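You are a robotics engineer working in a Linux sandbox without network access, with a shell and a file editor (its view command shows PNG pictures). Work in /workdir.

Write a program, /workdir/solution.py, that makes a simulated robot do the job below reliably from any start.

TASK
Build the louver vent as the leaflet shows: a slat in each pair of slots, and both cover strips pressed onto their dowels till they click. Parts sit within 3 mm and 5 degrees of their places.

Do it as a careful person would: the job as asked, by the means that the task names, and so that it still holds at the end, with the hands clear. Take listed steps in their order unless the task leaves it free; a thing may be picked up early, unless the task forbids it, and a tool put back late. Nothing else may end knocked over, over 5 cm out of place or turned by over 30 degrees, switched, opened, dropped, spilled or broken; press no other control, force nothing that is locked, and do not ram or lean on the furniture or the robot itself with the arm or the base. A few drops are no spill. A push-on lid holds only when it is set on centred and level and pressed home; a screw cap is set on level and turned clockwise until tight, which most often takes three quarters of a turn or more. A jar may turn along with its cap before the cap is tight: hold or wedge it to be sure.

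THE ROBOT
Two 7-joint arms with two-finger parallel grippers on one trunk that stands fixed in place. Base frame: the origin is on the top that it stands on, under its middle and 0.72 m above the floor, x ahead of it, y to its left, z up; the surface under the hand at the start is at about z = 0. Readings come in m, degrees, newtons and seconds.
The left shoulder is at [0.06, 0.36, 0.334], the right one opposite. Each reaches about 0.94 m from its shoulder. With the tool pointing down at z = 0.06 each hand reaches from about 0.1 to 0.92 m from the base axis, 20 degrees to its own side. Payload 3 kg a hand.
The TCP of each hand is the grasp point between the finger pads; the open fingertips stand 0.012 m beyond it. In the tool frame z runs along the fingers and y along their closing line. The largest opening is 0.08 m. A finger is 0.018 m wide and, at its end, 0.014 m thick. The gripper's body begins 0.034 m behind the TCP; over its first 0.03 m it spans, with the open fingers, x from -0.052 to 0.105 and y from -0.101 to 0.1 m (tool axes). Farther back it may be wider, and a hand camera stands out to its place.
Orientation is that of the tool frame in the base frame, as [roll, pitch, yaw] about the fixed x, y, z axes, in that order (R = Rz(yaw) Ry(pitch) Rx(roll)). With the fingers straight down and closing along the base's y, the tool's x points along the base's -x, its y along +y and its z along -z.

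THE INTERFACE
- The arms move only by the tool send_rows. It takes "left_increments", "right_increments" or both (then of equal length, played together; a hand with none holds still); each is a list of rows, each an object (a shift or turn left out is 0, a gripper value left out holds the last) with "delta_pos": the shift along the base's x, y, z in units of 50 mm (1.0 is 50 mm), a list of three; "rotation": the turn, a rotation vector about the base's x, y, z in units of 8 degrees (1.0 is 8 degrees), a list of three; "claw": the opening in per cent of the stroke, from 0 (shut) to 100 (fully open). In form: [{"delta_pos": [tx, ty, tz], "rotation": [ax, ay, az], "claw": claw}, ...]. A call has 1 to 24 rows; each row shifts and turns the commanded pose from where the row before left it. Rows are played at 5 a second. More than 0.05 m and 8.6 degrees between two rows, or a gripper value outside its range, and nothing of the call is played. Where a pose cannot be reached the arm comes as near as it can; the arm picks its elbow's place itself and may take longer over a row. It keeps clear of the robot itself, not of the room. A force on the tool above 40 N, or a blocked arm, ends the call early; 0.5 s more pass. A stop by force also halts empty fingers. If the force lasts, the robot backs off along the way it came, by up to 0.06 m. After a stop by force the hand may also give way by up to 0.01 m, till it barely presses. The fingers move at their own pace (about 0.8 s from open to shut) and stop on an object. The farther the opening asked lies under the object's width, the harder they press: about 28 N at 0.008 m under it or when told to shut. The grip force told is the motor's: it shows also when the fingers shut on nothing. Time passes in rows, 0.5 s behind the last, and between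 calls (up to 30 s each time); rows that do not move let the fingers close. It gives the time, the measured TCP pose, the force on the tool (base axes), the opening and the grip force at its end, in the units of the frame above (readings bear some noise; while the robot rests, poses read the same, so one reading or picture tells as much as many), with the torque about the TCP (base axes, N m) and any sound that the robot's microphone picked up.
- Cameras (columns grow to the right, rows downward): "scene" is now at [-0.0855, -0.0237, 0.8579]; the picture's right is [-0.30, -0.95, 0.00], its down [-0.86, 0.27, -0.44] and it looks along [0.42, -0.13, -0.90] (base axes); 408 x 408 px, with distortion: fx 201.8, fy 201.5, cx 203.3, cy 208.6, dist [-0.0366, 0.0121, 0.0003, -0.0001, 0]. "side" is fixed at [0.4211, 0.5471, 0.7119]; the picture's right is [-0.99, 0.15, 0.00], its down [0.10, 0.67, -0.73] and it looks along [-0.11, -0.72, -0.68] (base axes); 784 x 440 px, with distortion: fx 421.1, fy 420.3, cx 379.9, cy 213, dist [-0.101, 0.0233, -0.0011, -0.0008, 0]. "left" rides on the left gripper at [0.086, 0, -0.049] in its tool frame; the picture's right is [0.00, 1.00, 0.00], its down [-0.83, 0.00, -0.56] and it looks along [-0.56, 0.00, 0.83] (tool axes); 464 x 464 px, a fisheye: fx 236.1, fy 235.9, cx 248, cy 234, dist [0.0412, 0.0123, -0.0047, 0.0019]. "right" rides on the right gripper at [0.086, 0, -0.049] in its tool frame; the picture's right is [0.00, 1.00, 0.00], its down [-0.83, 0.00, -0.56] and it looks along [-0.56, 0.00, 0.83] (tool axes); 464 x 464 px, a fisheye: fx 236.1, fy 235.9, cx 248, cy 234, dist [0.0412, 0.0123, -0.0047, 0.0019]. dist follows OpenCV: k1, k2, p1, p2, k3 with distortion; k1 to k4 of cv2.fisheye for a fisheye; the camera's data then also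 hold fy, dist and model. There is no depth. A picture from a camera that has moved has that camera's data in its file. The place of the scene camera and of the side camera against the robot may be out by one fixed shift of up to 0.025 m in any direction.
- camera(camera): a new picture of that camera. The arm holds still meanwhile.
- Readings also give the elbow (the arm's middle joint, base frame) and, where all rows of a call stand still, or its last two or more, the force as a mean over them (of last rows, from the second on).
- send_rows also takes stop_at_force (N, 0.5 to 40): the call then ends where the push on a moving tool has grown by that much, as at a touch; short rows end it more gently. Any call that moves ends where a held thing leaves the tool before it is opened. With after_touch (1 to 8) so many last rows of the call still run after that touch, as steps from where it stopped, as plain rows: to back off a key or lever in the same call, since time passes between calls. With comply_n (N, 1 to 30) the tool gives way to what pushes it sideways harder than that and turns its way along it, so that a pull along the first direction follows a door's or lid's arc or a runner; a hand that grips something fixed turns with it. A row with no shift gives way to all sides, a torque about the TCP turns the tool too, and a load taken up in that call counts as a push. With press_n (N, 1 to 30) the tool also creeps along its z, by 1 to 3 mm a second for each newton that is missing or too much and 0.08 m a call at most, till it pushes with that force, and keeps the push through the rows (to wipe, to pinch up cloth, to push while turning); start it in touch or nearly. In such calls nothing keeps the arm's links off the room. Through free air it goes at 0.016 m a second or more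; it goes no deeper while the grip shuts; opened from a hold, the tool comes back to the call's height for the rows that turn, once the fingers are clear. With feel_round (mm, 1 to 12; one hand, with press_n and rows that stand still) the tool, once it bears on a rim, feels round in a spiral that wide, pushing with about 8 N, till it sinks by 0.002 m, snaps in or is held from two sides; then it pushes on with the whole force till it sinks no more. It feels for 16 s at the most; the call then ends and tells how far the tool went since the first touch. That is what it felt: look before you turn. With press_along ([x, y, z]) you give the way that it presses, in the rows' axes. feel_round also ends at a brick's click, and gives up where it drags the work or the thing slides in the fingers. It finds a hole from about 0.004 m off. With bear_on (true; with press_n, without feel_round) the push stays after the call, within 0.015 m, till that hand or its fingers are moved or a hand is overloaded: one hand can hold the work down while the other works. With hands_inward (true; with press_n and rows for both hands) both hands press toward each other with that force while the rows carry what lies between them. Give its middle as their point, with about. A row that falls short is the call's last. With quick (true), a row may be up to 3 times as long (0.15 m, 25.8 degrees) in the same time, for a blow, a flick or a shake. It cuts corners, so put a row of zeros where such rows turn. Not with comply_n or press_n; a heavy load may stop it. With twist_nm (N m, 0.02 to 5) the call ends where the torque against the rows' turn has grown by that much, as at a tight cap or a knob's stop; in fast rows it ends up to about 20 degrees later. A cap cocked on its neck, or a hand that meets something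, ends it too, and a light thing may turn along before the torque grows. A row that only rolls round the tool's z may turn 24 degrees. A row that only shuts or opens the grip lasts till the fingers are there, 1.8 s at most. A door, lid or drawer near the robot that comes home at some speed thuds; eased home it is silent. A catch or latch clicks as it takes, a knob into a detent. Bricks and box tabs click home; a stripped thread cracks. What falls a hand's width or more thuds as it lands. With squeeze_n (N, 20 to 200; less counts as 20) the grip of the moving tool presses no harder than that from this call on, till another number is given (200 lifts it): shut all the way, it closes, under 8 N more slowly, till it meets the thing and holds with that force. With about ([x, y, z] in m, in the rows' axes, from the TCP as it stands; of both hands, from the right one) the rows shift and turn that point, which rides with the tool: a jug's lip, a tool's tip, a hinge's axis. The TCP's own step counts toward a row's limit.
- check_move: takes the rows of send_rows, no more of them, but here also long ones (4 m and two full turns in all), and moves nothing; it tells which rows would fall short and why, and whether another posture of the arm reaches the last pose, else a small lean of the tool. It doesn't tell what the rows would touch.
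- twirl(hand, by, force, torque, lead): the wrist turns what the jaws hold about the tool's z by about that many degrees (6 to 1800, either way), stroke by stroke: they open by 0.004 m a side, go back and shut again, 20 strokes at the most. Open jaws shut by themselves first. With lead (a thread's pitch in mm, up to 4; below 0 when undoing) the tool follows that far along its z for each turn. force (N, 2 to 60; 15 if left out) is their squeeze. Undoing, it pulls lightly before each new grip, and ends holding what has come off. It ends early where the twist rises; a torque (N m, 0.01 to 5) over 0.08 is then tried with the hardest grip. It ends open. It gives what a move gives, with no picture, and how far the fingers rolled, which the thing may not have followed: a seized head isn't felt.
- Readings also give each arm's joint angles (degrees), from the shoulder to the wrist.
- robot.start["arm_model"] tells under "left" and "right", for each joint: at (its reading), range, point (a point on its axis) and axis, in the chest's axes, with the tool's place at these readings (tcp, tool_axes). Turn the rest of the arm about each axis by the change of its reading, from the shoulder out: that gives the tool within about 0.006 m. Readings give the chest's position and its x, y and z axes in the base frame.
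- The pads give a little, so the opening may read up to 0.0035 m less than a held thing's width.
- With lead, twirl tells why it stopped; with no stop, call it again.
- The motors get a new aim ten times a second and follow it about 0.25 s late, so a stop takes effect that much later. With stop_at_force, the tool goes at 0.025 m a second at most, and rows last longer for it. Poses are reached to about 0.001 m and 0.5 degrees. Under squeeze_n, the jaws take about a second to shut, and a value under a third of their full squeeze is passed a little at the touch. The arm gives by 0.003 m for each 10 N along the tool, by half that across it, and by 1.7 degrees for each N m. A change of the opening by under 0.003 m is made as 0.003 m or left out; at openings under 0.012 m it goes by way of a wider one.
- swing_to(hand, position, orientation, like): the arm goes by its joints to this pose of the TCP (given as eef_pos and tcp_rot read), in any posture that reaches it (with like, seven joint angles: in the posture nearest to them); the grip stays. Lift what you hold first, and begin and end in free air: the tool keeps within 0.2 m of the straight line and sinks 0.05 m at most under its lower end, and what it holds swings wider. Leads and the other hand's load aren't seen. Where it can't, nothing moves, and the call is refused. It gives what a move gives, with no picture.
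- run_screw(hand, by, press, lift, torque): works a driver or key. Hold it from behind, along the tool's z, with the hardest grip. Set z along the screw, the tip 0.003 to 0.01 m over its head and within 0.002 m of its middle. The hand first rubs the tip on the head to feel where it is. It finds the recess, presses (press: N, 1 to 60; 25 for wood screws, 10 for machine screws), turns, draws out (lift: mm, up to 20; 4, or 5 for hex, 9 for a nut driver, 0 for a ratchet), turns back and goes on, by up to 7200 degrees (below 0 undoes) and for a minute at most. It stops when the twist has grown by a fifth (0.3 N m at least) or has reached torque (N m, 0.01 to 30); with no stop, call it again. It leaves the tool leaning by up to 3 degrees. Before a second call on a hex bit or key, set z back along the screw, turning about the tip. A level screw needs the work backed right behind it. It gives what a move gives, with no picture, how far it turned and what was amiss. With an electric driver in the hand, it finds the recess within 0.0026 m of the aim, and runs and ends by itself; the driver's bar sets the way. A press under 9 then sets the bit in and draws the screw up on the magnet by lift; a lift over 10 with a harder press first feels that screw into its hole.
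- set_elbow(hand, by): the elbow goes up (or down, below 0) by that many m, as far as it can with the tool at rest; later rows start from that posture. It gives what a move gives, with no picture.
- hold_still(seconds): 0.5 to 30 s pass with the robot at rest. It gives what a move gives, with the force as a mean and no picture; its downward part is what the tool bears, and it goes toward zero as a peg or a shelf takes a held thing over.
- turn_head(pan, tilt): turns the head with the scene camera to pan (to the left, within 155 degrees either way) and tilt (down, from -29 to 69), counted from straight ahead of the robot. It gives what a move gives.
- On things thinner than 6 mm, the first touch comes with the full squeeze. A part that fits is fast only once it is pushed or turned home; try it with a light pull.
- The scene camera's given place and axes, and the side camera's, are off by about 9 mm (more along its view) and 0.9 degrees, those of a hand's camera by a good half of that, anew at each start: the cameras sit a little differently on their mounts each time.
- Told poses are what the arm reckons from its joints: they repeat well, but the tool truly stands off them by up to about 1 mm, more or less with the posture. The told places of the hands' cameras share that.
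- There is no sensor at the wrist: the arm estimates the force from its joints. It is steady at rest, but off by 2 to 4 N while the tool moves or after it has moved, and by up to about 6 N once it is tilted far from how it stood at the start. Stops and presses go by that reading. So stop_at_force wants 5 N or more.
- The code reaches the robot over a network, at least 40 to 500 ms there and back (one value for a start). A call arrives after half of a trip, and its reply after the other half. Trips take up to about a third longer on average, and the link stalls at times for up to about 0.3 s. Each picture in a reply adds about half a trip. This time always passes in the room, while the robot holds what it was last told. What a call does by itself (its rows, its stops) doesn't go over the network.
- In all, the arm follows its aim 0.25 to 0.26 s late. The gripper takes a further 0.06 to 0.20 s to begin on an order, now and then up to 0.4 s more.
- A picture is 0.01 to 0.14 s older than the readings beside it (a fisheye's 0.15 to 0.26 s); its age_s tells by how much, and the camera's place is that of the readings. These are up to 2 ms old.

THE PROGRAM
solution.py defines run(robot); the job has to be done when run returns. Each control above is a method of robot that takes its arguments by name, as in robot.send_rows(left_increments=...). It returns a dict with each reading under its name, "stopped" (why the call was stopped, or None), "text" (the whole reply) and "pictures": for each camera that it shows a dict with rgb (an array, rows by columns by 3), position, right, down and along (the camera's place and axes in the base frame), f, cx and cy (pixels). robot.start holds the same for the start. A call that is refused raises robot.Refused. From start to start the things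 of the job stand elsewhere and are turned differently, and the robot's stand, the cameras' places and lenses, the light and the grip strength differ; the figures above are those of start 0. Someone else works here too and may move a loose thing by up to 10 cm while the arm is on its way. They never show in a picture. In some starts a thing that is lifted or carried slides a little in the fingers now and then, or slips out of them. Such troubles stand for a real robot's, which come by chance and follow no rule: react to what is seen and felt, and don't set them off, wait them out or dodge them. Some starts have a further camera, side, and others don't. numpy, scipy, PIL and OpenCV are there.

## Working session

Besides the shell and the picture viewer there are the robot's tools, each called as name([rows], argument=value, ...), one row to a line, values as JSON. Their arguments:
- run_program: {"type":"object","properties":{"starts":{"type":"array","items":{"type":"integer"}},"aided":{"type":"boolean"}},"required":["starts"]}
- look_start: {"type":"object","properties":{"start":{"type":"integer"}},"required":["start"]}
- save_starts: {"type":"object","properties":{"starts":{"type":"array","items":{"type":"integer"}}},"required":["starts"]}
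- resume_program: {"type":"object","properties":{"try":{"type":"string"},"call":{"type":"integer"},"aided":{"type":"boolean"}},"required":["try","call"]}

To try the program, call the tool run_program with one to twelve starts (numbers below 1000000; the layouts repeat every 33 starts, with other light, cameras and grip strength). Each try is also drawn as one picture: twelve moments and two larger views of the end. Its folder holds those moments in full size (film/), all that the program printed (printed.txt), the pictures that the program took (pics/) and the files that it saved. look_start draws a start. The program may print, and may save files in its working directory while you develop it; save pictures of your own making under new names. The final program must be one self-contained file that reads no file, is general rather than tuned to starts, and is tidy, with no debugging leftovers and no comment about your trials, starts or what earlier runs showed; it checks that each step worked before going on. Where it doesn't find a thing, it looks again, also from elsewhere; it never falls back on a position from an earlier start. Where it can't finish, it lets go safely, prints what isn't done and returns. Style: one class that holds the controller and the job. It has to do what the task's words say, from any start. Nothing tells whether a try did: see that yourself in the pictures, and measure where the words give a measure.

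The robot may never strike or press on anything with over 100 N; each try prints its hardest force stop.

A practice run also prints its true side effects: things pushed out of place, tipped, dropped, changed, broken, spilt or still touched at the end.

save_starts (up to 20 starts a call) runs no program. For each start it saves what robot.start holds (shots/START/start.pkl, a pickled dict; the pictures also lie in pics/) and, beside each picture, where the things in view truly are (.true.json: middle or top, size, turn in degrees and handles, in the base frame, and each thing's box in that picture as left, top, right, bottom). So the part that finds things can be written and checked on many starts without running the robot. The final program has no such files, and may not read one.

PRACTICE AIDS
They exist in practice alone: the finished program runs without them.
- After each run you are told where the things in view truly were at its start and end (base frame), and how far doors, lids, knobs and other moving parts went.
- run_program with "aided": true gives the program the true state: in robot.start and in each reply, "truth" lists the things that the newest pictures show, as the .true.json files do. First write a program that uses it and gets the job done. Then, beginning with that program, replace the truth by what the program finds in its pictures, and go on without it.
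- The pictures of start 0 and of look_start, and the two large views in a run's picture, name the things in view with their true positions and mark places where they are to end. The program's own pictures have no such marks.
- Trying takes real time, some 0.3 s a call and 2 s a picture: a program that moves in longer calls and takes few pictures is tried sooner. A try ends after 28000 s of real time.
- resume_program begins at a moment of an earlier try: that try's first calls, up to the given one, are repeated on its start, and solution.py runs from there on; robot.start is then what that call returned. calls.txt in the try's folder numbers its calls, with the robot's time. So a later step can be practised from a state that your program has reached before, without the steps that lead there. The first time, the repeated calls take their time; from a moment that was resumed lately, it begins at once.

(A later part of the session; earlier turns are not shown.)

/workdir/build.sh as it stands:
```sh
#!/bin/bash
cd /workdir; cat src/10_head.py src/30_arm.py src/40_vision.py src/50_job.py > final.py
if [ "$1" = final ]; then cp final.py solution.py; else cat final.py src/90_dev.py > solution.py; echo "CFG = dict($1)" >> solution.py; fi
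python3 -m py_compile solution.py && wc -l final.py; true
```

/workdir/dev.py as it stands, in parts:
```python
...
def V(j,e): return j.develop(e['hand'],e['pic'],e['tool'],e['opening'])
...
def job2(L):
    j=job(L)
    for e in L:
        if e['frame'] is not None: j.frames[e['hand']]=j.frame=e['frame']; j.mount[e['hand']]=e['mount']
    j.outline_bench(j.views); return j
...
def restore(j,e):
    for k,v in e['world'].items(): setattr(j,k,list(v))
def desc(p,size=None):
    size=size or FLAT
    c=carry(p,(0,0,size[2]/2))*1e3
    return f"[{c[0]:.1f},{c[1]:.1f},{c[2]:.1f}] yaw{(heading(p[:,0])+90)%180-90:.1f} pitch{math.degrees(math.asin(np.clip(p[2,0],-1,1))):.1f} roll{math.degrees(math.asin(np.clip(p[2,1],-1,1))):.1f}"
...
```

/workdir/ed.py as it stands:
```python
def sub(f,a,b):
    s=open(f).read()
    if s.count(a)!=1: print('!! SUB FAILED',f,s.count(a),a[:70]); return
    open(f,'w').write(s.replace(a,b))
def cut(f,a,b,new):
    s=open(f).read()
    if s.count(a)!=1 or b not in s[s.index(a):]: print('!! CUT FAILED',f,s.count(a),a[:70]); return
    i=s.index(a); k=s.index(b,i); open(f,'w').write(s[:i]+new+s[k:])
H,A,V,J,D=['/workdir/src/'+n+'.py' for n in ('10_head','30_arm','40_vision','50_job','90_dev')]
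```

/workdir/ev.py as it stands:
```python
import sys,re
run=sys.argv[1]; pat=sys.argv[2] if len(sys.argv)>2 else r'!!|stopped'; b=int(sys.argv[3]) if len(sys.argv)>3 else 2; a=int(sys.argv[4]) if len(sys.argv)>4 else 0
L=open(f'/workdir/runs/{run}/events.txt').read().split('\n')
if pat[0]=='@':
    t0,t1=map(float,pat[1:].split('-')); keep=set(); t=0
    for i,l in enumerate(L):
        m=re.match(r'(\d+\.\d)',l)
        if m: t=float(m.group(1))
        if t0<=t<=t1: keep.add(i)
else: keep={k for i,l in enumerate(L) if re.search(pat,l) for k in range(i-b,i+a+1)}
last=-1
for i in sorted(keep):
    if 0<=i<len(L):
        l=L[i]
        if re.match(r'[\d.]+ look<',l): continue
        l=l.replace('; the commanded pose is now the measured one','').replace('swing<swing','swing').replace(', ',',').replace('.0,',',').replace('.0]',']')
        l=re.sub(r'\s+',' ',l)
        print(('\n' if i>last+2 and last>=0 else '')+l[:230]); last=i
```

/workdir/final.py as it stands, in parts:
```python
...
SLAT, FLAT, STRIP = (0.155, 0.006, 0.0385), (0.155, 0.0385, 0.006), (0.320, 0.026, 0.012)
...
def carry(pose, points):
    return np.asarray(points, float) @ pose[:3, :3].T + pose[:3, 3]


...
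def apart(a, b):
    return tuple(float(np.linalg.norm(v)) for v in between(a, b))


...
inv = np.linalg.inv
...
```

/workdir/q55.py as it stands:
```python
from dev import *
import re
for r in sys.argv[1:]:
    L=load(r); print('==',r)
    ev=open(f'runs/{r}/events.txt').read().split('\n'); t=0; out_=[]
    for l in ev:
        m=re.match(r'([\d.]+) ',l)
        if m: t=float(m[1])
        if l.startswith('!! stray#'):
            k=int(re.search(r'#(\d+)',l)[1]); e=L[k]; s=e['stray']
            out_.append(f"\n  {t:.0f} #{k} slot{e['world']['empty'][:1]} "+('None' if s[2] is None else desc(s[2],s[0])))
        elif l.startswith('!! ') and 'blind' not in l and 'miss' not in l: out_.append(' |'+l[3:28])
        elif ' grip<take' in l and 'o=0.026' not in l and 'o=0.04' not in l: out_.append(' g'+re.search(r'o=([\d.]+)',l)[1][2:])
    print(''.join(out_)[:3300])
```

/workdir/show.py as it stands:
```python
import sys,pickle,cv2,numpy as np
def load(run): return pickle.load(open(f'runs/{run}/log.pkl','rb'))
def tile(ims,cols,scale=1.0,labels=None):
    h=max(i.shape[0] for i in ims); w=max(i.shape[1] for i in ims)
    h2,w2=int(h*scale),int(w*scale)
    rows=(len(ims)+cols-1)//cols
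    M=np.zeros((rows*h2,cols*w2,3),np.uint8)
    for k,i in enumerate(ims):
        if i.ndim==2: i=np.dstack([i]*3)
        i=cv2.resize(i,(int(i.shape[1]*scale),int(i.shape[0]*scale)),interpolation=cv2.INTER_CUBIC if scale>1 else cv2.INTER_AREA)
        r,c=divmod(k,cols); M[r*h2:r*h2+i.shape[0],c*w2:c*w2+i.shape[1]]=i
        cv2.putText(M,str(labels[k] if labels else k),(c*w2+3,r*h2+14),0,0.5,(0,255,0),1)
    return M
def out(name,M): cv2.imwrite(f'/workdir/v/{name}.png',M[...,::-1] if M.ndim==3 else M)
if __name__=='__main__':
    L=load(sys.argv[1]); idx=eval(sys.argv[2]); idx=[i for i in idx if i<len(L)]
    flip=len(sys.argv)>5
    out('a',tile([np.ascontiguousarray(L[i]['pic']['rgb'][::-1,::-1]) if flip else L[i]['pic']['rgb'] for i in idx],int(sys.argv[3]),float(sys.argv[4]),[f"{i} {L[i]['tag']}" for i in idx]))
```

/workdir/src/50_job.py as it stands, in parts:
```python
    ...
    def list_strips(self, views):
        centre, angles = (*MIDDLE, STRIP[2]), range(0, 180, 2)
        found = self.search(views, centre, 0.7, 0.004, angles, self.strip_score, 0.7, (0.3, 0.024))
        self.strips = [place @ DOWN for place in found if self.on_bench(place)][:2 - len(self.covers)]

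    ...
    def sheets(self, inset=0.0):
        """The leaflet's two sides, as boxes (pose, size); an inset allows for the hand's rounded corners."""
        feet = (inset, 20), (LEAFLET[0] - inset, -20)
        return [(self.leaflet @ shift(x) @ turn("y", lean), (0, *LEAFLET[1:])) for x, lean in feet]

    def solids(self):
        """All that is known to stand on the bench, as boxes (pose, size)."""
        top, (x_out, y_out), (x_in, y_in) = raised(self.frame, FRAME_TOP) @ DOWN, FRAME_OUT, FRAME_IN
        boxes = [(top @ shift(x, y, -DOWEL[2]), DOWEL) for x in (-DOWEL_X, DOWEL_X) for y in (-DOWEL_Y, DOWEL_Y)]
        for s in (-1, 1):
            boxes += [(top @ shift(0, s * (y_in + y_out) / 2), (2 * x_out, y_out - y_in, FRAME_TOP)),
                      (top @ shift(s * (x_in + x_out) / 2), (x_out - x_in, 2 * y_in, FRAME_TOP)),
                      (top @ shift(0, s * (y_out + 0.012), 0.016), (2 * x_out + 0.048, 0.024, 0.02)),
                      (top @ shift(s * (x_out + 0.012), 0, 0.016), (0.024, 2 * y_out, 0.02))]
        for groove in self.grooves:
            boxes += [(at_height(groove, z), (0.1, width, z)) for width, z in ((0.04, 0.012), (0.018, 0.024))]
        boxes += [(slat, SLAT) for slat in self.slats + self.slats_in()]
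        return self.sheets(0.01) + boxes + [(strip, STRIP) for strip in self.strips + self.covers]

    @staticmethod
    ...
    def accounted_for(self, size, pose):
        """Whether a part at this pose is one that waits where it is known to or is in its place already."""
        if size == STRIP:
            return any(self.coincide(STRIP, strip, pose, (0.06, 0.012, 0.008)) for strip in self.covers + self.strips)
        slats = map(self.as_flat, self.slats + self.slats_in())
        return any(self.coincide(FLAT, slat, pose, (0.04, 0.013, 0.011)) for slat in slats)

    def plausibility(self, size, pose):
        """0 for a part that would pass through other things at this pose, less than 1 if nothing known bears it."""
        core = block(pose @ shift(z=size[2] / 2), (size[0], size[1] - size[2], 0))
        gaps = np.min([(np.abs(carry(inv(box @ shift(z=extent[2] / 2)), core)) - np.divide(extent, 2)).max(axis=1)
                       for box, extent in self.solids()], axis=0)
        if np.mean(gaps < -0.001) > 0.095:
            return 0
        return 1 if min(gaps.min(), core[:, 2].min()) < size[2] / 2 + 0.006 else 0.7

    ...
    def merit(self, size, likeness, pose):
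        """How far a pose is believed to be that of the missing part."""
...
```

```bash
cd /workdir; python3 q55.py 061_start122 061_start109 | cut -c1-200; python3 ev.py 061_start172 '!! HIT' 2 0 | cut -c1-200;  python3 ev.py 061_start109 '!! HIT' 3 0 | cut -c1-200
```

```text
== 061_start122
 g0053 g0053 g0053 |put s |insert_slat x
  207 #22 slot[2] [572.5,-345.0,28.6] yaw-26.0 pitch1.4 roll-3.0 g0372 g0053 |put f |insert_slat x
  342 #30 slot[3] [460.5,258.6,3.0] yaw4.3 pitch0.0 roll0.0 |drag |l s-97 w-145,-11
  394 #34 slot[3] [323.5,249.7,3.0] yaw4.5 pitch0.0 roll0.0 |drag |r s-98 w-65,-5
  448 #38 slot[3] [263.9,246.3,3.0] yaw5.1 pitch0.0 roll0.0 g0372 g0053 |put f |insert_slat x
  570 #46 slot[4] [464.1,242.9,19.2] yaw-6.9 pitch0.2 roll-88.8 g0051 g0053 |put f |insert_slat x
  673 #53 slot[5] [433.2,-222.2,3.0] yaw-0.4 pitch0.0 roll0.0 |drag |r s-97 w-105,1
  726 #57 slot[5] [334.1,-221.7,3.0] yaw-0.1 pitch0.0 roll0.0 g0372 g0053 g0053 |put f |insert_slat x
  904 #68 slot[7] [404.0,242.4,3.0] yaw-0.4 pitch0.0 roll0.0 |drag |r s-98 w-145,1
  964 #72 slot[7] None g0053
  1168 #95 slot[8] None
  1297 #111 slot[8] None
  1429 #127 slot[8] [567.0,139.2,23.1] yaw-86.6 pitch-4.7 roll-52.1 |drag |l s-97 w9,-145
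  1492 #131 slot[8] None
  1624 #147 slot[8] [561.8,144.1,31.7] yaw-89.1 pitch-0.4 roll-51.7 |take x
  1677 #151 slot[8] None
  1806 #167 slot[8] None
  1934 #183 slot[8] None
  2062 #199 slot[8] [415.1,216.3,47.4] yaw1.0 pitch-1.4 roll41.3 |swing failed left [0.34 0 |['it found no way there;  g0 |take x
  2128 #203 slot[8] [265.4,243.6,3.0] yaw-0.4 pitch0.0 roll0.0 g0372 |locate_strip x g0252 g0252
== 061_start109
 g0052 g0052 g0052 |put s |insert_slat x
  166 #22 slot[2] [458.1,199.1,30.4] yaw15.7 pitch-0.7 roll-22.6 g0052 |put s |insert_slat x
  216 #27 slot[2] [514.5,181.2,42.9] yaw38.1 pitch-0.0 roll-88.7 g0052 g0054 |put s |insert_slat x
  308 #34 slot[3] [458.4,204.6,27.3] yaw16.4 pitch-0.9 roll40.9 g0 |HIT grip<take<fetch |take x
  356 #38 slot[3] [444.3,238.6,27.6] yaw17.6 pitch1.3 roll-74.5 g0052 |put l |insert_slat x
  409 #43 slot[3] [523.3,-385.7,3.0] yaw-11.4 pitch0.0 roll0.0 |drag |r s0 w-38,33
  458 #47 slot[3] [504.0,-368.7,3.0] yaw-11.4 pitch0.0 roll0.0 |drag |r s0 w-4,-22
  504 #51 slot[3] [503.2,-379.7,3.0] yaw-10.8 pitch0.0 roll0.0 |drag |r s0 w-17,-6
  549 #55 slot[3] [494.5,-382.7,3.0] yaw-11.4 pitch0.0 roll0.0 |drag |r s0 w-26,23
  597 #59 slot[3] [480.8,-369.1,3.0] yaw-10.9 pitch0.0 roll0.0 g0372 |hand_over x
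  652 #63 slot[3] [306.3,-129.8,39.0] yaw89.8 pitch0.0 roll0.0 g0376 g0052 |put s |insert_slat x
  762 #71 slot[4] [409.9,213.1,37.9] yaw15.2 pitch-2.7 roll-35.8 g0372 g0052 g0052 |put l |insert_slat x
  899 #82 slot[6] [471.1,-372.6,3.0] yaw23.9 pitch0.0 roll0.0 |drag |r s0 w-46,-20 |HIT bear<slide<drag
  946 #86 slot[6] [451.1,-381.9,3.0] yaw23.7 pitch0.0 roll0.0 g0374 |hand_over x
  1000 #90 slot[6] [307.4,-130.0,39.0] yaw89.4 pitch0.0 roll0.0 g0376
  1153 #107 slot[7] [459.2,192.9,35.1] yaw17.7 pitch-1.5 roll-39.6 g0 g0258 |take x
  1196 #111 slot[7] [451.2,205.6,30.0] yaw17.3 pitch-1.6 roll-47.6 |take x
  1242 #115 slot[7] [452.2,208.9,28.7] yaw17.4 pitch-0.2 roll-47.6 |take x
  1285 #119 slot[7] None |locate_slat x
  1346 #128 slot[7] None
  1439 #142 slot[7] None |locate_slat x
  1608 #169 slot[7] None
  1703 #185 slot[7] [458.4,-176.8,49.8] yaw89.6 pitch1.3 roll-64.8 g0 |take x
  1750 #189 slot[7] None |locate_slat x |locate_slat x
  1848 #203 slot[7] [465.1,181.6,32.3] yaw14.0 pitch4.8 roll-42.6 g0 g025 |take x
  1894 #207 slot[7] [472.5,169.0,32.9] yaw12.8 pitch-0.2 roll-44.9 |take x
  1940 #211 slot[7] [475.0,168.9,27.6] yaw12.2 pitch-0.8 roll41.6 |take x
  1987 #215 slot[7] [457.9,192.6,39.3] yaw9.2 pitch3.8 roll-48.3 g0 |take x
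  2037 #219 slot[7] [474.4,167.2,32.1] yaw11.3 pitch-0.3 roll-44.0 |drag |l s-97 w-93,-19
  2089 #223 slot[7] [386.6,150.5,24.4] yaw11.0 pitch-5.9 roll51.1 g0052 |insert_slat x
  2144 #228 slot[7] [307.1,-129.8,54.9] yaw-89.9 pitch-0.1 roll-89.9 g0052
  2273 #246 slot[8] None
  2370 #262 slot[8] [453.2,190.5,27.7] yaw11.2 pitch-1.0 roll-15.9 g0374 g0252 g0252
1161.0 move<slide<drag l [466.1,295.4,20.2] [-179.9,-15.1,179.4] F=[1.8,0.3,0.2] o=0.0 q=[15,23,-5,142,9,30,1] ["stopped in row 11 (left hand): the force on the tool changed by as much as was asked; t
1162.2 bear<slide<drag l [466.8,299.9,20.4] [-179.9,-15,179.4] F=[2.4,0.8,-1.8] o=0.0 q=[14,23,-5,142,9,30,0] ['stopped in row 3 (left hand): the force on the tool passed its limit at 40 N (the readin
!! HIT bear<slide<drag
328.6 move<settle<take r [454.9,214.7,65.1] [-176,0.8,-163.5] F=[-1,0.5,0.8] o=0.026 q=[56,47,0,88,-5,47,43] 
330.1 move<take<fetch r [455.1,213.7,44.9] [-176.1,0.7,-163.6] F=[-1,2.2,1.7] o=0.0262 q=[56,49,0,88,-5,45,43] 
331.5 grip<take<fetch r [457.3,215.4,52.3] [-176.1,0.7,-163.6] F=[-1.2,1.1,1.7] o=0.0 q=[56,49,0,87,-5,46,43] ['stopped in row 1 (right hand): the force on the tool passed its limit at 40 N (the readi
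!! HIT grip<take<fetch

920.3 move<travel<slide r [471,-372.4,38.2] [-179.8,-15.1,-156.3] F=[-0.1,1,1.6] o=0.0 q=[1,20,-1,143,-11,31,-14] 
923.2 move<slide<drag r [471.7,-372,20] [-179.9,-14.9,-156.2] F=[-0.3,2.1,1.6] o=0.0 q=[1,23,-2,142,-12,29,-13] ["stopped in row 12 (right hand): the force on the tool changed by as much as was asked;
925.9 bear<slide<drag r [426.6,-391.4,20] [-180,-14.8,-156.2] F=[-0.6,1.3,2.7] o=0.0 q=[0,19,-4,150,-14,24,-14] ['stopped in row 10 (right hand): the force on the tool passed its limit at 40 N (the re
!! HIT bear<slide<drag
```

```bash
cd /workdir && cat > q84.py <<'E'
from dev import *
L=load('061_start122'); j=job2(L)
for k in (72,95,111,127,147,199,203):
    e=L[k]; restore(j,e); print(k,'exp',np.round(e['stray'][1][:2,3]*1e3),'strips',[desc(s,STRIP)[:28] for s in j.strips])
    for g,l,p in sorted(e.get('climbs',[]),key=lambda c:-c[1])[:3]: print('    %.2f'%l,desc(p),j.plausibility(FLAT,p),j.accounted_for(FLAT,p))
sv=[k for k,e in enumerate(L) if e['tag']=='survey' and k>72][:2]
j.list_strips([V(j,L[k]) for k in sv]); print([desc(s,STRIP) for s in j.strips])
p=max(L[72]['climbs'],key=lambda c:c[1])[2]; print(j.plausibility(FLAT,p))
E
python3 q84.py; python3 show.py 061_start122 '[69,70,124,125]' 4 0.8
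```

```text
72 exp [274. 243.] strips ['[118.5,-0.2,6.0] yaw-80.0 pi', '[274.0,92.0,6.0] yaw90.0 pit']
    0.77 [265.7,243.6,4.5] yaw0.3 pitch0.3 roll0.3 0 False
    0.77 [265.9,243.6,4.6] yaw0.3 pitch0.6 roll-0.4 0 False
    0.77 [265.7,243.6,5.0] yaw0.3 pitch0.3 roll-0.6 0 False
95 exp [450. -90.] strips ['[118.5,-0.2,6.0] yaw-80.0 pi', '[274.0,92.0,6.0] yaw90.0 pit']
    0.55 [449.1,76.6,17.4] yaw3.2 pitch4.9 roll-42.9 0 True
    0.54 [446.3,22.2,13.9] yaw0.2 pitch0.6 roll-42.6 0 True
    0.52 [447.0,107.3,14.7] yaw0.6 pitch2.6 roll-43.2 0 True
111 exp [450.  20.] strips ['[118.5,-0.2,6.0] yaw-80.0 pi', '[274.0,92.0,6.0] yaw90.0 pit']
    0.45 [445.7,105.0,12.6] yaw-0.1 pitch-0.3 roll-44.9 0 True
    0.45 [446.3,105.2,12.5] yaw0.2 pitch0.0 roll-45.0 0 True
    0.40 [447.0,73.9,15.4] yaw0.2 pitch0.4 roll-57.0 0 True
127 exp [490. 210.] strips ['[118.5,-0.2,6.0] yaw-80.0 pi', '[274.0,92.0,6.0] yaw90.0 pit']
    0.37 [567.0,139.2,23.1] yaw-86.6 pitch-4.7 roll-52.1 1 False
    0.35 [566.1,145.8,24.6] yaw-89.5 pitch0.5 roll-52.0 0 False
    0.29 [446.6,100.1,9.0] yaw-0.3 pitch-2.2 roll6.3 0 True
147 exp [490. 210.] strips ['[118.5,-0.2,6.0] yaw-80.0 pi', '[274.0,92.0,6.0] yaw90.0 pit']
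    0.37 [568.2,144.5,21.2] yaw-88.8 pitch-0.6 roll-51.8 0 False
    0.31 [561.8,144.1,31.7] yaw-89.1 pitch-0.4 roll-51.7 1 False
    0.29 [446.3,100.3,9.0] yaw0.0 pitch1.3 roll-5.7 0 True
199 exp [424. 384.] strips ['[118.5,-0.2,6.0] yaw-80.0 pi', '[274.0,92.0,6.0] yaw90.0 pit']
    0.28 [415.1,216.3,47.4] yaw1.0 pitch-1.4 roll41.3 1 False
    0.25 [415.3,216.4,47.4] yaw2.3 pitch-2.4 roll41.0 1 False
    0.21 [396.1,206.6,13.3] yaw2.4 pitch-3.6 roll25.0 0 False
203 exp [415. 214.] strips ['[118.5,-0.2,6.0] yaw-80.0 pi', '[274.0,92.0,6.0] yaw90.0 pit']
    0.74 [265.5,243.6,4.4] yaw-0.7 pitch0.7 roll0.9 0 False
    0.74 [265.4,243.6,4.2] yaw-0.4 pitch0.5 roll0.0 1 False
    0.74 [265.5,243.5,4.3] yaw-0.6 pitch0.5 roll1.2 0 False
['[118.5,-0.2,6.0] yaw-80.0 pitch-0.0 roll0.0', '[226.3,82.7,6.0] yaw-70.0 pitch-0.0 roll0.0']
1
```

View /workdir/v/a.png

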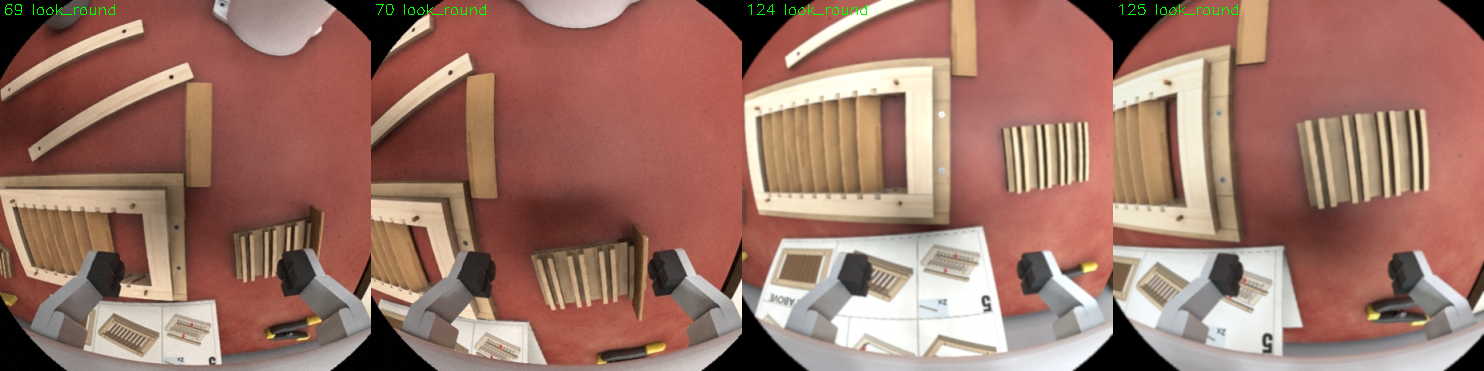

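```bash
cd /workdir && cat > e89.py <<'E'
from ed import *
sub(J,'''    def solids(self):
        """All that is known to stand on the bench, as boxes (pose, size)."""
''','''    def fixtures(self):
        """What stands on the bench and keeps its place, as boxes (pose, size)."""
''')
sub(J,'''        return self.sheets(0.01) + boxes + [(strip, STRIP) for strip in self.strips + self.covers]
''','''        return self.sheets(0.01) + boxes + [(cover, STRIP) for cover in self.covers]

    def solids(self):
        return self.fixtures() + [(strip, STRIP) for strip in self.strips]
''')
sub(J,"for box, extent in self.solids()], axis=0)","for box, extent in self.fixtures()], axis=0)")
E
python3 e89.py; cat > q85.py <<'E'
from dev import *
# would any earlier finding change, now that loose strips do not count?
n=0
for r in sorted(glob.glob('runs/05[02459]_start*')+glob.glob('runs/06*_start*')):
    ev=open(r+'/events.txt').read() if os.path.exists(r+'/events.txt') else ''
    if '!! stray' not in ev: continue
    L=load(r[5:]); j=job2(L)
    for k,e in enumerate(L):
        if 'stray' not in e or not e.get('climbs'): continue
        restore(j,e); size=e['stray'][0]
        near=[c for c in e['climbs'] if c[1]>0.25 and any(np.abs(carry(inv(s),c[2][:3,3]))[1]<0.1 and np.abs(carry(inv(s),c[2][:3,3]))[0]<0.25 for s in j.strips)]
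        if not near: continue
        n+=1
        def best(): 
            m,p=max(((j.merit(size,l,p),p) for g,l,p in e['climbs'] if l>0.2),key=lambda x:x[0]); return m,p
        new=best(); f=j.fixtures; boxes=j.solids(); j.fixtures=lambda: boxes; old=best(); del j.fixtures
        if (old[0]>0.25)!=(new[0]>0.25) or old[0]>0.25 and apart(old[1],new[1])[0]>0.01: print(r[5:],k,'%.2f'%old[0],desc(old[1],size),'->','%.2f'%new[0],desc(new[1],size),flush=True)
print(n)
E
timeout 560 python3 q85.py; ./build.sh final; python3 lint.py
```

```text
061_start122 72 0.24 [315.8,171.0,38.0] yaw-89.6 pitch-4.8 roll84.4 -> 0.77 [265.7,243.6,4.5] yaw0.3 pitch0.3 roll0.3
40
1550 final.py
unknown attrs set() unused methods {'__init__', 'run'}
unused top [] long 0
```

run_program(starts=[194,195,196,197,198,199,200,201,202,203,204,205])

```text
start 194: the program ran to its end; ended at 536 s after 371 calls; force stops 0; side effects: none; picture: runs/062_start194/film.png
truly, at the start (base frame, m): louver slat middle [0.496, 0.448, 0.031], turned -114.0 degrees; louver slat middle [0.48, 0.411, 0.031], turned -114.0 degrees; louver slat middle [0.463, 0.375, 0.031], turned -114.0 degrees; louver slat middle [0.447, 0.338, 0.031], turned -114.0 degrees; louver slat middle [0.346, -0.218, 0.031], turned -113.0 degrees; louver slat middle [0.331, -0.255, 0.031], turned -113.0 degrees; louver slat middle [0.315, -0.292, 0.031], turned -113.0 degrees; louver slat middle [0.3, -0.329, 0.031], turned -113.0 degrees; louver slat middle [0.284, -0.365, 0.031], turned -113.0 degrees; cover strip middle [0.147, 0.039, 0.006], turned -84.0 degrees; cover strip middle [0.257, 0.182, 0.006], turned 87.0 degrees; leaflet middle [0.704, 0.143, 0.133], turned -87.0 degrees; slat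 stand middle [0.471, 0.393, 0.012], turned -24.0 degrees; folding rule middle [0.73, -0.4, 0.017], turned -80.0 degrees; louver frame middle [0.445, 0.07, 0.023], turned -90.0 degrees; spring clamp middle [0.751, 0.536, 0.012], turned -98.0 degrees
truly, at the end (base frame, m): louver slat middle [0.445, 0.155, 0.02], turned -90.0 degrees; louver slat middle [0.446, 0.127, 0.02], turned -90.0 degrees; louver slat middle [0.445, 0.099, 0.02], turned -90.0 degrees; louver slat middle [0.445, 0.071, 0.02], turned -90.0 degrees; louver slat middle [0.445, -0.041, 0.02], turned -90.0 degrees; louver slat middle [0.445, -0.013, 0.02], turned -90.0 degrees; louver slat middle [0.445, 0.015, 0.02], turned -90.0 degrees; louver slat middle [0.446, 0.043, 0.02], turned -90.0 degrees; louver slat middle [0.445, 0.183, 0.02], turned -90.0 degrees; cover strip middle [0.362, 0.071, 0.042], turned -90.0 degrees; cover strip middle [0.528, 0.07, 0.042], turned 90.0 degrees

start 195: the program ran to its end; ended at 517 s after 377 calls; force stops 0; side effects: none; picture: runs/062_start195/film.png
truly, at the start (base frame, m): louver slat middle [0.449, 0.374, 0.031], turned -73.0 degrees; louver slat middle [0.461, 0.336, 0.031], turned -73.0 degrees; louver slat middle [0.472, 0.298, 0.031], turned -73.0 degrees; louver slat middle [0.483, 0.259, 0.031], turned -73.0 degrees; louver slat middle [0.514, -0.312, 0.031], turned -55.0 degrees; louver slat middle [0.537, -0.345, 0.031], turned -55.0 degrees; louver slat middle [0.56, -0.377, 0.031], turned -55.0 degrees; louver slat middle [0.584, -0.41, 0.031], turned -55.0 degrees; louver slat middle [0.607, -0.443, 0.031], turned -55.0 degrees; cover strip middle [0.119, -0.099, 0.006], turned -99.0 degrees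; cover strip middle [0.242, -0.021, 0.006], turned 94.0 degrees; leaflet middle [0.686, 0.035, 0.133], turned -89.0 degrees; slat stand middle [0.56, -0.377, 0.012], turned 35.0 degrees; louver frame middle [0.445, -0.03, 0.023], turned -90.0 degrees; slat stand middle [0.466, 0.317, 0.012], turned 17.0 degrees; folding rule middle [0.73, -0.5, 0.017], turned -80.0 degrees
truly, at the end (base frame, m): louver slat middle [0.445, 0.083, 0.02], turned -90.0 degrees; louver slat middle [0.445, 0.055, 0.02], turned -90.0 degrees; louver slat middle [0.446, -0.029, 0.02], turned -90.0 degrees; louver slat middle [0.445, -0.057, 0.02], turned -90.0 degrees; louver slat middle [0.446, -0.141, 0.02], turned -90.0 degrees; louver slat middle [0.446, -0.085, 0.02], turned -90.0 degrees; louver slat middle [0.446, -0.113, 0.02], turned -90.0 degrees; louver slat middle [0.445, -0.001, 0.02], turned -90.0 degrees; louver slat middle [0.445, 0.027, 0.02], turned -90.0 degrees; cover strip middle [0.363, -0.029, 0.042], turned 90.0 degrees; cover strip middle [0.529, -0.029, 0.042], turned 90.0 degrees

start 196: the program ran to its end; ended at 488 s after 385 calls; force stops 0; side effects: none; picture: runs/062_start196/film.png
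truly, at the start (base frame, m): louver slat middle [0.32, 0.467, 0.031], turned -89.0 degrees; louver slat middle [0.32, 0.427, 0.031], turned -89.0 degrees; louver slat middle [0.321, 0.387, 0.031], turned -89.0 degrees; louver slat middle [0.321, 0.347, 0.031], turned -89.0 degrees; louver slat middle [0.52, -0.227, 0.031], turned -94.0 degrees; louver slat middle [0.518, -0.267, 0.031], turned -94.0 degrees; louver slat middle [0.515, -0.307, 0.031], turned -94.0 degrees; louver slat middle [0.513, -0.347, 0.031], turned -94.0 degrees; louver slat middle [0.51, -0.387, 0.031], turned -94.0 degrees; cover strip middle [0.159, 0.149, 0.006], turned 95.0 degrees; cover strip middle [0.276, -0.042, 0.006], turned -93.0 degrees; leaflet middle [0.689, 0.125, 0.133], turned -89.0 degrees; louver frame middle [0.445, 0.07, 0.023], turned -90.0 degrees; slat stand middle [0.515, -0.307, 0.012], turned -4.0 degrees; folding rule middle [0.73, -0.4, 0.017], turned -80.0 degrees; slat stand middle [0.32, 0.407, 0.012], turned 1.0 degrees
truly, at the end (base frame, m): louver slat middle [0.446, 0.155, 0.02], turned -90.0 degrees; louver slat middle [0.445, 0.183, 0.02], turned -90.0 degrees; louver slat middle [0.445, 0.071, 0.02], turned -90.0 degrees; louver slat middle [0.446, 0.043, 0.02], turned -90.0 degrees; louver slat middle [0.445, -0.041, 0.02], turned -90.0 degrees; louver slat middle [0.446, -0.013, 0.02], turned -90.0 degrees; louver slat middle [0.445, 0.015, 0.02], turned -90.0 degrees; louver slat middle [0.445, 0.099, 0.02], turned -90.0 degrees; louver slat middle [0.446, 0.127, 0.02], turned -90.0 degrees; cover strip middle [0.528, 0.071, 0.042], turned 90.0 degrees; cover strip middle [0.362, 0.07, 0.042], turned -90.0 degrees

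start 197: the program ran to its end; ended at 472 s after 373 calls; force stops 0; side effects: none; picture: runs/062_start197/film.png
truly, at the start (base frame, m): louver slat middle [0.55, 0.392, 0.031], turned -126.0 degrees; louver slat middle [0.526, 0.36, 0.031], turned -126.0 degrees; louver slat middle [0.502, 0.328, 0.031], turned -126.0 degrees; louver slat middle [0.479, 0.296, 0.031], turned -126.0 degrees; louver slat middle [0.532, -0.288, 0.031], turned -96.0 degrees; louver slat middle [0.527, -0.328, 0.031], turned -96.0 degrees; louver slat middle [0.523, -0.368, 0.031], turned -96.0 degrees; louver slat middle [0.519, -0.407, 0.031], turned -96.0 degrees; louver slat middle [0.514, -0.447, 0.031], turned -96.0 degrees; cover strip middle [0.208, -0.223, 0.006], turned 92.0 degrees; cover strip middle [0.279, -0.097, 0.006], turned -89.0 degrees; slat stand middle [0.523, -0.368, 0.012], turned -6.0 degrees; leaflet middle [0.721, -0.005, 0.133], turned -90.0 degrees; slat stand middle [0.514, 0.344, 0.012], turned -36.0 degrees; folding rule middle [0.73, -0.5, 0.017], turned -80.0 degrees; louver frame middle [0.445, -0.03, 0.023], turned -90.0 degrees
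truly, at the end (base frame, m): louver slat middle [0.445, 0.027, 0.02], turned -90.0 degrees; louver slat middle [0.446, 0.055, 0.02], turned -90.0 degrees; louver slat middle [0.445, 0.083, 0.02], turned -90.0 degrees; louver slat middle [0.445, -0.001, 0.02], turned -90.0 degrees; louver slat middle [0.445, -0.141, 0.02], turned -90.0 degrees; louver slat middle [0.445, -0.113, 0.02], turned -90.0 degrees; louver slat middle [0.445, -0.085, 0.02], turned -90.0 degrees; louver slat middle [0.445, -0.057, 0.02], turned -90.0 degrees; louver slat middle [0.445, -0.029, 0.02], turned -90.0 degrees; cover strip middle [0.528, -0.03, 0.042], turned 90.0 degrees; cover strip middle [0.362, -0.029, 0.042], turned -90.0 degrees

start 198: the program ran to its end; ended at 488 s after 378 calls; force stops 0; side effects: none; picture: runs/062_start198/film.png
truly, at the start (base frame, m): louver slat middle [0.409, 0.246, 0.031], turned -88.0 degrees; louver slat middle [0.411, 0.206, 0.031], turned -88.0 degrees; louver slat middle [0.412, 0.166, 0.031], turned -88.0 degrees; louver slat middle [0.413, 0.126, 0.031], turned -88.0 degrees; louver slat middle [0.344, -0.39, 0.031], turned -124.0 degrees; louver slat middle [0.322, -0.423, 0.031], turned -124.0 degrees; louver slat middle [0.3, -0.456, 0.031], turned -124.0 degrees; louver slat middle [0.278, -0.49, 0.031], turned -124.0 degrees; louver slat middle [0.255, -0.523, 0.031], turned -124.0 degrees; cover strip middle [0.215, -0.083, 0.006], turned -92.0 degrees; cover strip middle [0.276, -0.134, 0.006], turned -89.0 degrees; leaflet middle [0.702, -0.117, 0.133], turned -93.0 degrees; louver frame middle [0.445, -0.13, 0.023], turned -90.0 degrees; slat stand middle [0.3, -0.456, 0.012], turned -34.0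 degrees; slat stand middle [0.411, 0.186, 0.012], turned 2.0 degrees; folding rule middle [0.73, -0.6, 0.017], turned -80.0 degrees
truly, at the end (base frame, m): louver slat middle [0.446, -0.157, 0.02], turned -90.0 degrees; louver slat middle [0.446, -0.185, 0.02], turned -90.0 degrees; louver slat middle [0.445, -0.213, 0.02], turned -90.0 degrees; louver slat middle [0.446, -0.241, 0.02], turned -90.0 degrees; louver slat middle [0.446, -0.129, 0.02], turned -90.0 degrees; louver slat middle [0.445, -0.101, 0.02], turned -90.0 degrees; louver slat middle [0.445, -0.073, 0.02], turned -90.0 degrees; louver slat middle [0.445, -0.045, 0.02], turned -90.0 degrees; louver slat middle [0.446, -0.017, 0.02], turned -90.0 degrees; cover strip middle [0.362, -0.13, 0.042], turned -90.0 degrees; cover strip middle [0.528, -0.129, 0.042], turned -90.0 degrees

start 199: the program ran to its end; ended at 571 s after 359 calls; force stops 1, the hardest at 40 N; side effects: none; picture: runs/062_start199/film.png
truly, at the start (base frame, m): louver slat middle [0.462, 0.498, 0.031], turned -88.0 degrees; louver slat middle [0.463, 0.458, 0.031], turned -88.0 degrees; louver slat middle [0.464, 0.418, 0.031], turned -88.0 degrees; louver slat middle [0.465, 0.378, 0.031], turned -88.0 degrees; louver slat middle [0.32, -0.186, 0.031], turned -91.0 degrees; louver slat middle [0.319, -0.226, 0.031], turned -91.0 degrees; louver slat middle [0.319, -0.266, 0.031], turned -91.0 degrees; louver slat middle [0.318, -0.306, 0.031], turned -91.0 degrees; louver slat middle [0.317, -0.346, 0.031], turned -91.0 degrees; cover strip middle [0.157, -0.021, 0.006], turned -77.0 degrees; cover strip middle [0.249, 0.073, 0.006], turned -85.0 degrees; leaflet middle [0.692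, 0.199, 0.133], turned -90.0 degrees; slat stand middle [0.319, -0.266, 0.012], turned -1.0 degrees; slat stand middle [0.464, 0.438, 0.012], turned 2.0 degrees; louver frame middle [0.445, 0.07, 0.023], turned -90.0 degrees; folding rule middle [0.73, -0.4, 0.017], turned -80.0 degrees
truly, at the end (base frame, m): louver slat middle [0.445, 0.183, 0.02], turned -90.0 degrees; louver slat middle [0.445, 0.155, 0.02], turned -90.0 degrees; louver slat middle [0.445, 0.127, 0.02], turned -90.0 degrees; louver slat middle [0.446, 0.099, 0.02], turned -90.0 degrees; louver slat middle [0.445, -0.041, 0.02], turned -90.0 degrees; louver slat middle [0.445, -0.013, 0.02], turned -90.0 degrees; louver slat middle [0.445, 0.015, 0.02], turned -90.0 degrees; louver slat middle [0.445, 0.043, 0.02], turned -90.0 degrees; louver slat middle [0.445, 0.071, 0.02], turned -90.0 degrees; cover strip middle [0.362, 0.07, 0.042], turned -90.0 degrees; cover strip middle [0.528, 0.07, 0.042], turned -90.0 degrees

start 200: the program ran to its end; ended at 494 s after 381 calls; force stops 0; side effects: none; picture: runs/062_start200/film.png
truly, at the start (base frame, m): louver slat middle [0.571, 0.379, 0.031], turned -117.0 degrees; louver slat middle [0.552, 0.343, 0.031], turned -117.0 degrees; louver slat middle [0.534, 0.308, 0.031], turned -117.0 degrees; louver slat middle [0.516, 0.272, 0.031], turned -117.0 degrees; louver slat middle [0.418, -0.297, 0.031], turned -92.0 degrees; louver slat middle [0.416, -0.337, 0.031], turned -92.0 degrees; louver slat middle [0.415, -0.376, 0.031], turned -92.0 degrees; louver slat middle [0.413, -0.416, 0.031], turned -92.0 degrees; louver slat middle [0.411, -0.456, 0.031], turned -92.0 degrees; cover strip middle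 [0.176, 0.014, 0.006], turned 93.0 degrees; cover strip middle [0.274, -0.044, 0.006], turned -87.0 degrees; leaflet middle [0.719, -0.001, 0.133], turned -90.0 degrees; slat stand middle [0.415, -0.376, 0.012], turned -2.0 degrees; slat stand middle [0.543, 0.326, 0.012], turned -27.0 degrees; louver frame middle [0.445, -0.03, 0.023], turned -90.0 degrees; folding rule middle [0.73, -0.5, 0.017], turned -80.0 degrees
truly, at the end (base frame, m): louver slat middle [0.446, -0.001, 0.02], turned -90.0 degrees; louver slat middle [0.445, -0.029, 0.02], turned -90.0 degrees; louver slat middle [0.446, -0.057, 0.02], turned -90.0 degrees; louver slat middle [0.445, -0.085, 0.02], turned -90.0 degrees; louver slat middle [0.446, -0.141, 0.02], turned -90.0 degrees; louver slat middle [0.446, -0.113, 0.02], turned -90.0 degrees; louver slat middle [0.445, 0.027, 0.02], turned -90.0 degrees; louver slat middle [0.446, 0.055, 0.02], turned -90.0 degrees; louver slat middle [0.446, 0.083, 0.02], turned -90.0 degrees; cover strip middle [0.362, -0.03, 0.042], turned 90.0 degrees; cover strip middle [0.528, -0.029, 0.042], turned -90.0 degrees

start 201: the program ran to its end; ended at 640 s after 495 calls; force stops 0; side effects: none; picture: runs/062_start201/film.png
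truly, at the start (base frame, m): louver slat middle [0.384, 0.471, 0.031], turned -108.0 degrees; louver slat middle [0.372, 0.433, 0.031], turned -108.0 degrees; louver slat middle [0.36, 0.395, 0.031], turned -108.0 degrees; louver slat middle [0.348, 0.357, 0.031], turned -108.0 degrees; louver slat middle [0.459, -0.213, 0.031], turned -90.0 degrees; louver slat middle [0.459, -0.253, 0.031], turned -90.0 degrees; louver slat middle [0.458, -0.293, 0.031], turned -90.0 degrees; louver slat middle [0.458, -0.333, 0.031], turned -90.0 degrees; louver slat middle [0.458, -0.373, 0.031], turned -90.0 degrees; cover strip middle [0.141, 0.124, 0.006], turned -92.0 degrees; cover strip middle [0.264, 0.09, 0.006], turned -81.0 degrees; louver frame middle [0.445, 0.07, 0.023], turned -90.0 degrees; leaflet middle [0.696, 0.084, 0.133], turned -89.0 degrees; slat stand middle [0.458, -0.293, 0.012], turned 0.0 degrees; slat stand middle [0.366, 0.414, 0.012], turned -18.0 degrees; folding rule middle [0.73, -0.4, 0.017], turned -80.0 degrees
truly, at the end (base frame, m): louver slat middle [0.445, 0.127, 0.02], turned -90.0 degrees; louver slat middle [0.445, 0.155, 0.02], turned -90.0 degrees; louver slat middle [0.445, 0.183, 0.02], turned -90.0 degrees; louver slat middle [0.445, 0.043, 0.02], turned -90.0 degrees; louver slat middle [0.445, -0.041, 0.02], turned -90.0 degrees; louver slat middle [0.445, -0.013, 0.02], turned -90.0 degrees; louver slat middle [0.445, 0.015, 0.02], turned -90.0 degrees; louver slat middle [0.445, 0.071, 0.02], turned -90.0 degrees; louver slat middle [0.445, 0.099, 0.02], turned -90.0 degrees; cover strip middle [0.362, 0.071, 0.042], turned -90.0 degrees; cover strip middle [0.528, 0.071, 0.042], turned -90.0 degrees

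start 202: the program ran to its end; ended at 507 s after 391 calls; force stops 0; side effects: none; picture: runs/062_start202/film.png
truly, at the start (base frame, m): louver slat middle [0.486, 0.456, 0.031], turned -90.0 degrees; louver slat middle [0.486, 0.416, 0.031], turned -90.0 degrees; louver slat middle [0.486, 0.376, 0.031], turned -90.0 degrees; louver slat middle [0.487, 0.336, 0.031], turned -90.0 degrees; louver slat middle [0.349, -0.263, 0.031], turned -116.0 degrees; louver slat middle [0.331, -0.299, 0.031], turned -116.0 degrees; louver slat middle [0.314, -0.335, 0.031], turned -116.0 degrees; louver slat middle [0.297, -0.371, 0.031], turned -116.0 degrees; louver slat middle [0.279, -0.407, 0.031], turned -116.0 degrees; cover strip middle [0.135, 0.073, 0.006], turned 68.0 degrees; cover strip middle [0.251, 0.025, 0.006], turned -93.0 degrees; leaflet middle [0.687, 0.097, 0.133], turned -88.0 degrees; slat stand middle [0.486, 0.396, 0.012], turned 0.0 degrees; slat stand middle [0.314, -0.335, 0.012], turned -26.0 degrees; louver frame middle [0.445, 0.02, 0.023], turned -90.0 degrees; spring clamp middle [0.751, 0.486, 0.012], turned -98.0 degrees
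truly, at the end (base frame, m): louver slat middle [0.445, 0.105, 0.02], turned -90.0 degrees; louver slat middle [0.445, 0.077, 0.02], turned -90.0 degrees; louver slat middle [0.445, 0.049, 0.02], turned -90.0 degrees; louver slat middle [0.445, 0.021, 0.02], turned -90.0 degrees; louver slat middle [0.445, -0.091, 0.02], turned -90.0 degrees; louver slat middle [0.444, -0.063, 0.02], turned -90.0 degrees; louver slat middle [0.444, -0.035, 0.02], turned -90.0 degrees; louver slat middle [0.444, -0.007, 0.02], turned -90.0 degrees; louver slat middle [0.444, 0.133, 0.02], turned -90.0 degrees; cover strip middle [0.361, 0.021, 0.042], turned 90.0 degrees; cover strip middle [0.527, 0.021, 0.042], turned -90.0 degrees

start 203: the program ran to its end; ended at 664 s after 435 calls; force stops 0; side effects: none; picture: runs/062_start203/film.png
truly, at the start (base frame, m): louver slat middle [0.502, 0.44, 0.031], turned -113.0 degrees; louver slat middle [0.487, 0.403, 0.031], turned -113.0 degrees; louver slat middle [0.471, 0.367, 0.031], turned -113.0 degrees; louver slat middle [0.456, 0.33, 0.031], turned -113.0 degrees; louver slat middle [0.423, -0.179, 0.031], turned -99.0 degrees; louver slat middle [0.417, -0.219, 0.031], turned -99.0 degrees; louver slat middle [0.411, -0.258, 0.031], turned -99.0 degrees; louver slat middle [0.405, -0.298, 0.031], turned -99.0 degrees; louver slat middle [0.399, -0.338, 0.031], turned -99.0 degrees; cover strip middle [0.133, 0.105, 0.006], turned -87.0 degrees; cover strip middle [0.236, -0.076, 0.006], turned -104.0 degrees; slat stand middle [0.411, -0.258, 0.012], turned -9.0 degrees; slat stand middle [0.479, 0.385, 0.012], turned -23.0 degrees; leaflet middle [0.706, -0.041, 0.133], turned -85.0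 degrees; folding rule middle [0.73, -0.4, 0.017], turned -80.0 degrees; louver frame middle [0.445, 0.07, 0.023], turned -90.0 degrees
truly, at the end (base frame, m): louver slat middle [0.445, 0.155, 0.02], turned -90.0 degrees; louver slat middle [0.446, 0.183, 0.02], turned -90.0 degrees; louver slat middle [0.445, 0.127, 0.02], turned -90.0 degrees; louver slat middle [0.445, 0.099, 0.02], turned -90.0 degrees; louver slat middle [0.445, -0.041, 0.02], turned -90.0 degrees; louver slat middle [0.445, -0.013, 0.02], turned -90.0 degrees; louver slat middle [0.445, 0.015, 0.02], turned -90.0 degrees; louver slat middle [0.445, 0.043, 0.02], turned -90.0 degrees; louver slat middle [0.445, 0.071, 0.02], turned -90.0 degrees; cover strip middle [0.362, 0.071, 0.042], turned -90.0 degrees; cover strip middle [0.528, 0.071, 0.042], turned -90.0 degrees

start 204: the program ran to its end; ended at 649 s after 405 calls; force stops 0; side effects: none; picture: runs/062_start204/film.png
truly, at the start (base frame, m): louver slat middle [0.512, 0.385, 0.031], turned -116.0 degrees; louver slat middle [0.494, 0.35, 0.031], turned -116.0 degrees; louver slat middle [0.476, 0.314, 0.031], turned -116.0 degrees; louver slat middle [0.458, 0.278, 0.031], turned -116.0 degrees; louver slat middle [0.477, -0.334, 0.031], turned -116.0 degrees; louver slat middle [0.459, -0.37, 0.031], turned -116.0 degrees; louver slat middle [0.442, -0.406, 0.031], turned -116.0 degrees; louver slat middle [0.424, -0.442, 0.031], turned -116.0 degrees; louver slat middle [0.406, -0.478, 0.031], turned -116.0 degrees; cover strip middle [0.15, 0.098, 0.006], turned 76.0 degrees; cover strip middle [0.243, -0.147, 0.006], turned -93.0 degrees; slat stand middle [0.442, -0.406, 0.012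], turned -26.0 degrees; leaflet middle [0.723, -0.118, 0.133], turned -91.0 degrees; folding rule middle [0.73, -0.5, 0.017], turned -80.0 degrees; louver frame middle [0.445, -0.03, 0.023], turned -90.0 degrees; slat stand middle [0.485, 0.332, 0.012], turned -26.0 degrees
truly, at the end (base frame, m): louver slat middle [0.445, 0.027, 0.02], turned -90.0 degrees; louver slat middle [0.445, -0.001, 0.02], turned -90.0 degrees; louver slat middle [0.445, -0.057, 0.02], turned -90.0 degrees; louver slat middle [0.446, -0.085, 0.02], turned -90.0 degrees; louver slat middle [0.446, -0.141, 0.02], turned -90.0 degrees; louver slat middle [0.446, -0.113, 0.02], turned -90.0 degrees; louver slat middle [0.445, -0.029, 0.02], turned -90.0 degrees; louver slat middle [0.445, 0.055, 0.02], turned -90.0 degrees; louver slat middle [0.445, 0.083, 0.02], turned -90.0 degrees; cover strip middle [0.362, -0.029, 0.042], turned 90.0 degrees; cover strip middle [0.528, -0.029, 0.042], turned -90.0 degrees

start 205: the program ran to its end; ended at 683 s after 537 calls; force stops 1, the hardest at 40 N; side effects: none; picture: runs/062_start205/film.png
truly, at the start (base frame, m): louver slat middle [0.431, 0.491, 0.031], turned -104.0 degrees; louver slat middle [0.421, 0.452, 0.031], turned -104.0 degrees; louver slat middle [0.411, 0.413, 0.031], turned -104.0 degrees; louver slat middle [0.402, 0.374, 0.031], turned -104.0 degrees; louver slat middle [0.465, -0.218, 0.031], turned -91.0 degrees; louver slat middle [0.464, -0.258, 0.031], turned -91.0 degrees; louver slat middle [0.464, -0.298, 0.031], turned -91.0 degrees; louver slat middle [0.463, -0.338, 0.031], turned -91.0 degrees; louver slat middle [0.462, -0.378, 0.031], turned -91.0 degrees; cover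 strip middle [0.174, -0.114, 0.006], turned -129.0 degrees; cover strip middle [0.274, 0.405, 0.006], turned 89.0 degrees; slat stand middle [0.416, 0.433, 0.012], turned -14.0 degrees; leaflet middle [0.694, 0.026, 0.133], turned -88.0 degrees; slat stand middle [0.464, -0.298, 0.012], turned -1.0 degrees; louver frame middle [0.445, 0.07, 0.023], turned -90.0 degrees; folding rule middle [0.73, -0.4, 0.017], turned -80.0 degrees
truly, at the end (base frame, m): louver slat middle [0.446, 0.155, 0.02], turned -90.0 degrees; louver slat middle [0.446, 0.127, 0.02], turned -90.0 degrees; louver slat middle [0.445, 0.099, 0.02], turned -90.0 degrees; louver slat middle [0.446, 0.071, 0.02], turned -90.0 degrees; louver slat middle [0.446, -0.041, 0.02], turned -90.0 degrees; louver slat middle [0.445, -0.013, 0.02], turned -90.0 degrees; louver slat middle [0.445, 0.015, 0.02], turned -90.0 degrees; louver slat middle [0.445, 0.043, 0.02], turned -90.0 degrees; louver slat middle [0.445, 0.183, 0.02], turned -90.0 degrees; cover strip middle [0.362, 0.07, 0.042], turned -90.0 degrees; cover strip middle [0.528, 0.07, 0.042], turned 90.0 degrees
```

```bash
cd /workdir && cp solution.py final_062.py && cp -r src src_bak15 && ls runs/062_start205 && head -5 runs/062_start205/calls.txt | cut -c1-250; for d in runs/062_start*; do echo "$d printed:$(wc -c < $d/printed.txt) calls:$(wc -l < $d/calls.txt) pics:$(ls $d/pics | grep -c png)"; done; grep -i -n "limit\|left the\|stop" runs/062_start205/calls.txt | cut -c1-200 | head -20
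```

```text
calls.txt
film
film.png
pics
printed.txt
solution.py
1 2.1 s swing_to
2 4.1 s swing_to
3 4.8 s send_rows
4 4.9 s camera
5 5.7 s send_rows
runs/062_start194 printed:0 calls:371 pics:47
runs/062_start195 printed:0 calls:377 pics:47
runs/062_start196 printed:0 calls:384 pics:48
runs/062_start197 printed:0 calls:373 pics:47
runs/062_start198 printed:0 calls:377 pics:47
runs/062_start199 printed:0 calls:359 pics:47
runs/062_start200 printed:0 calls:381 pics:47
runs/062_start201 printed:0 calls:495 pics:59
runs/062_start202 printed:0 calls:389 pics:51
runs/062_start203 printed:0 calls:435 pics:53
runs/062_start204 printed:0 calls:405 pics:50
runs/062_start205 printed:0 calls:537 pics:67
```

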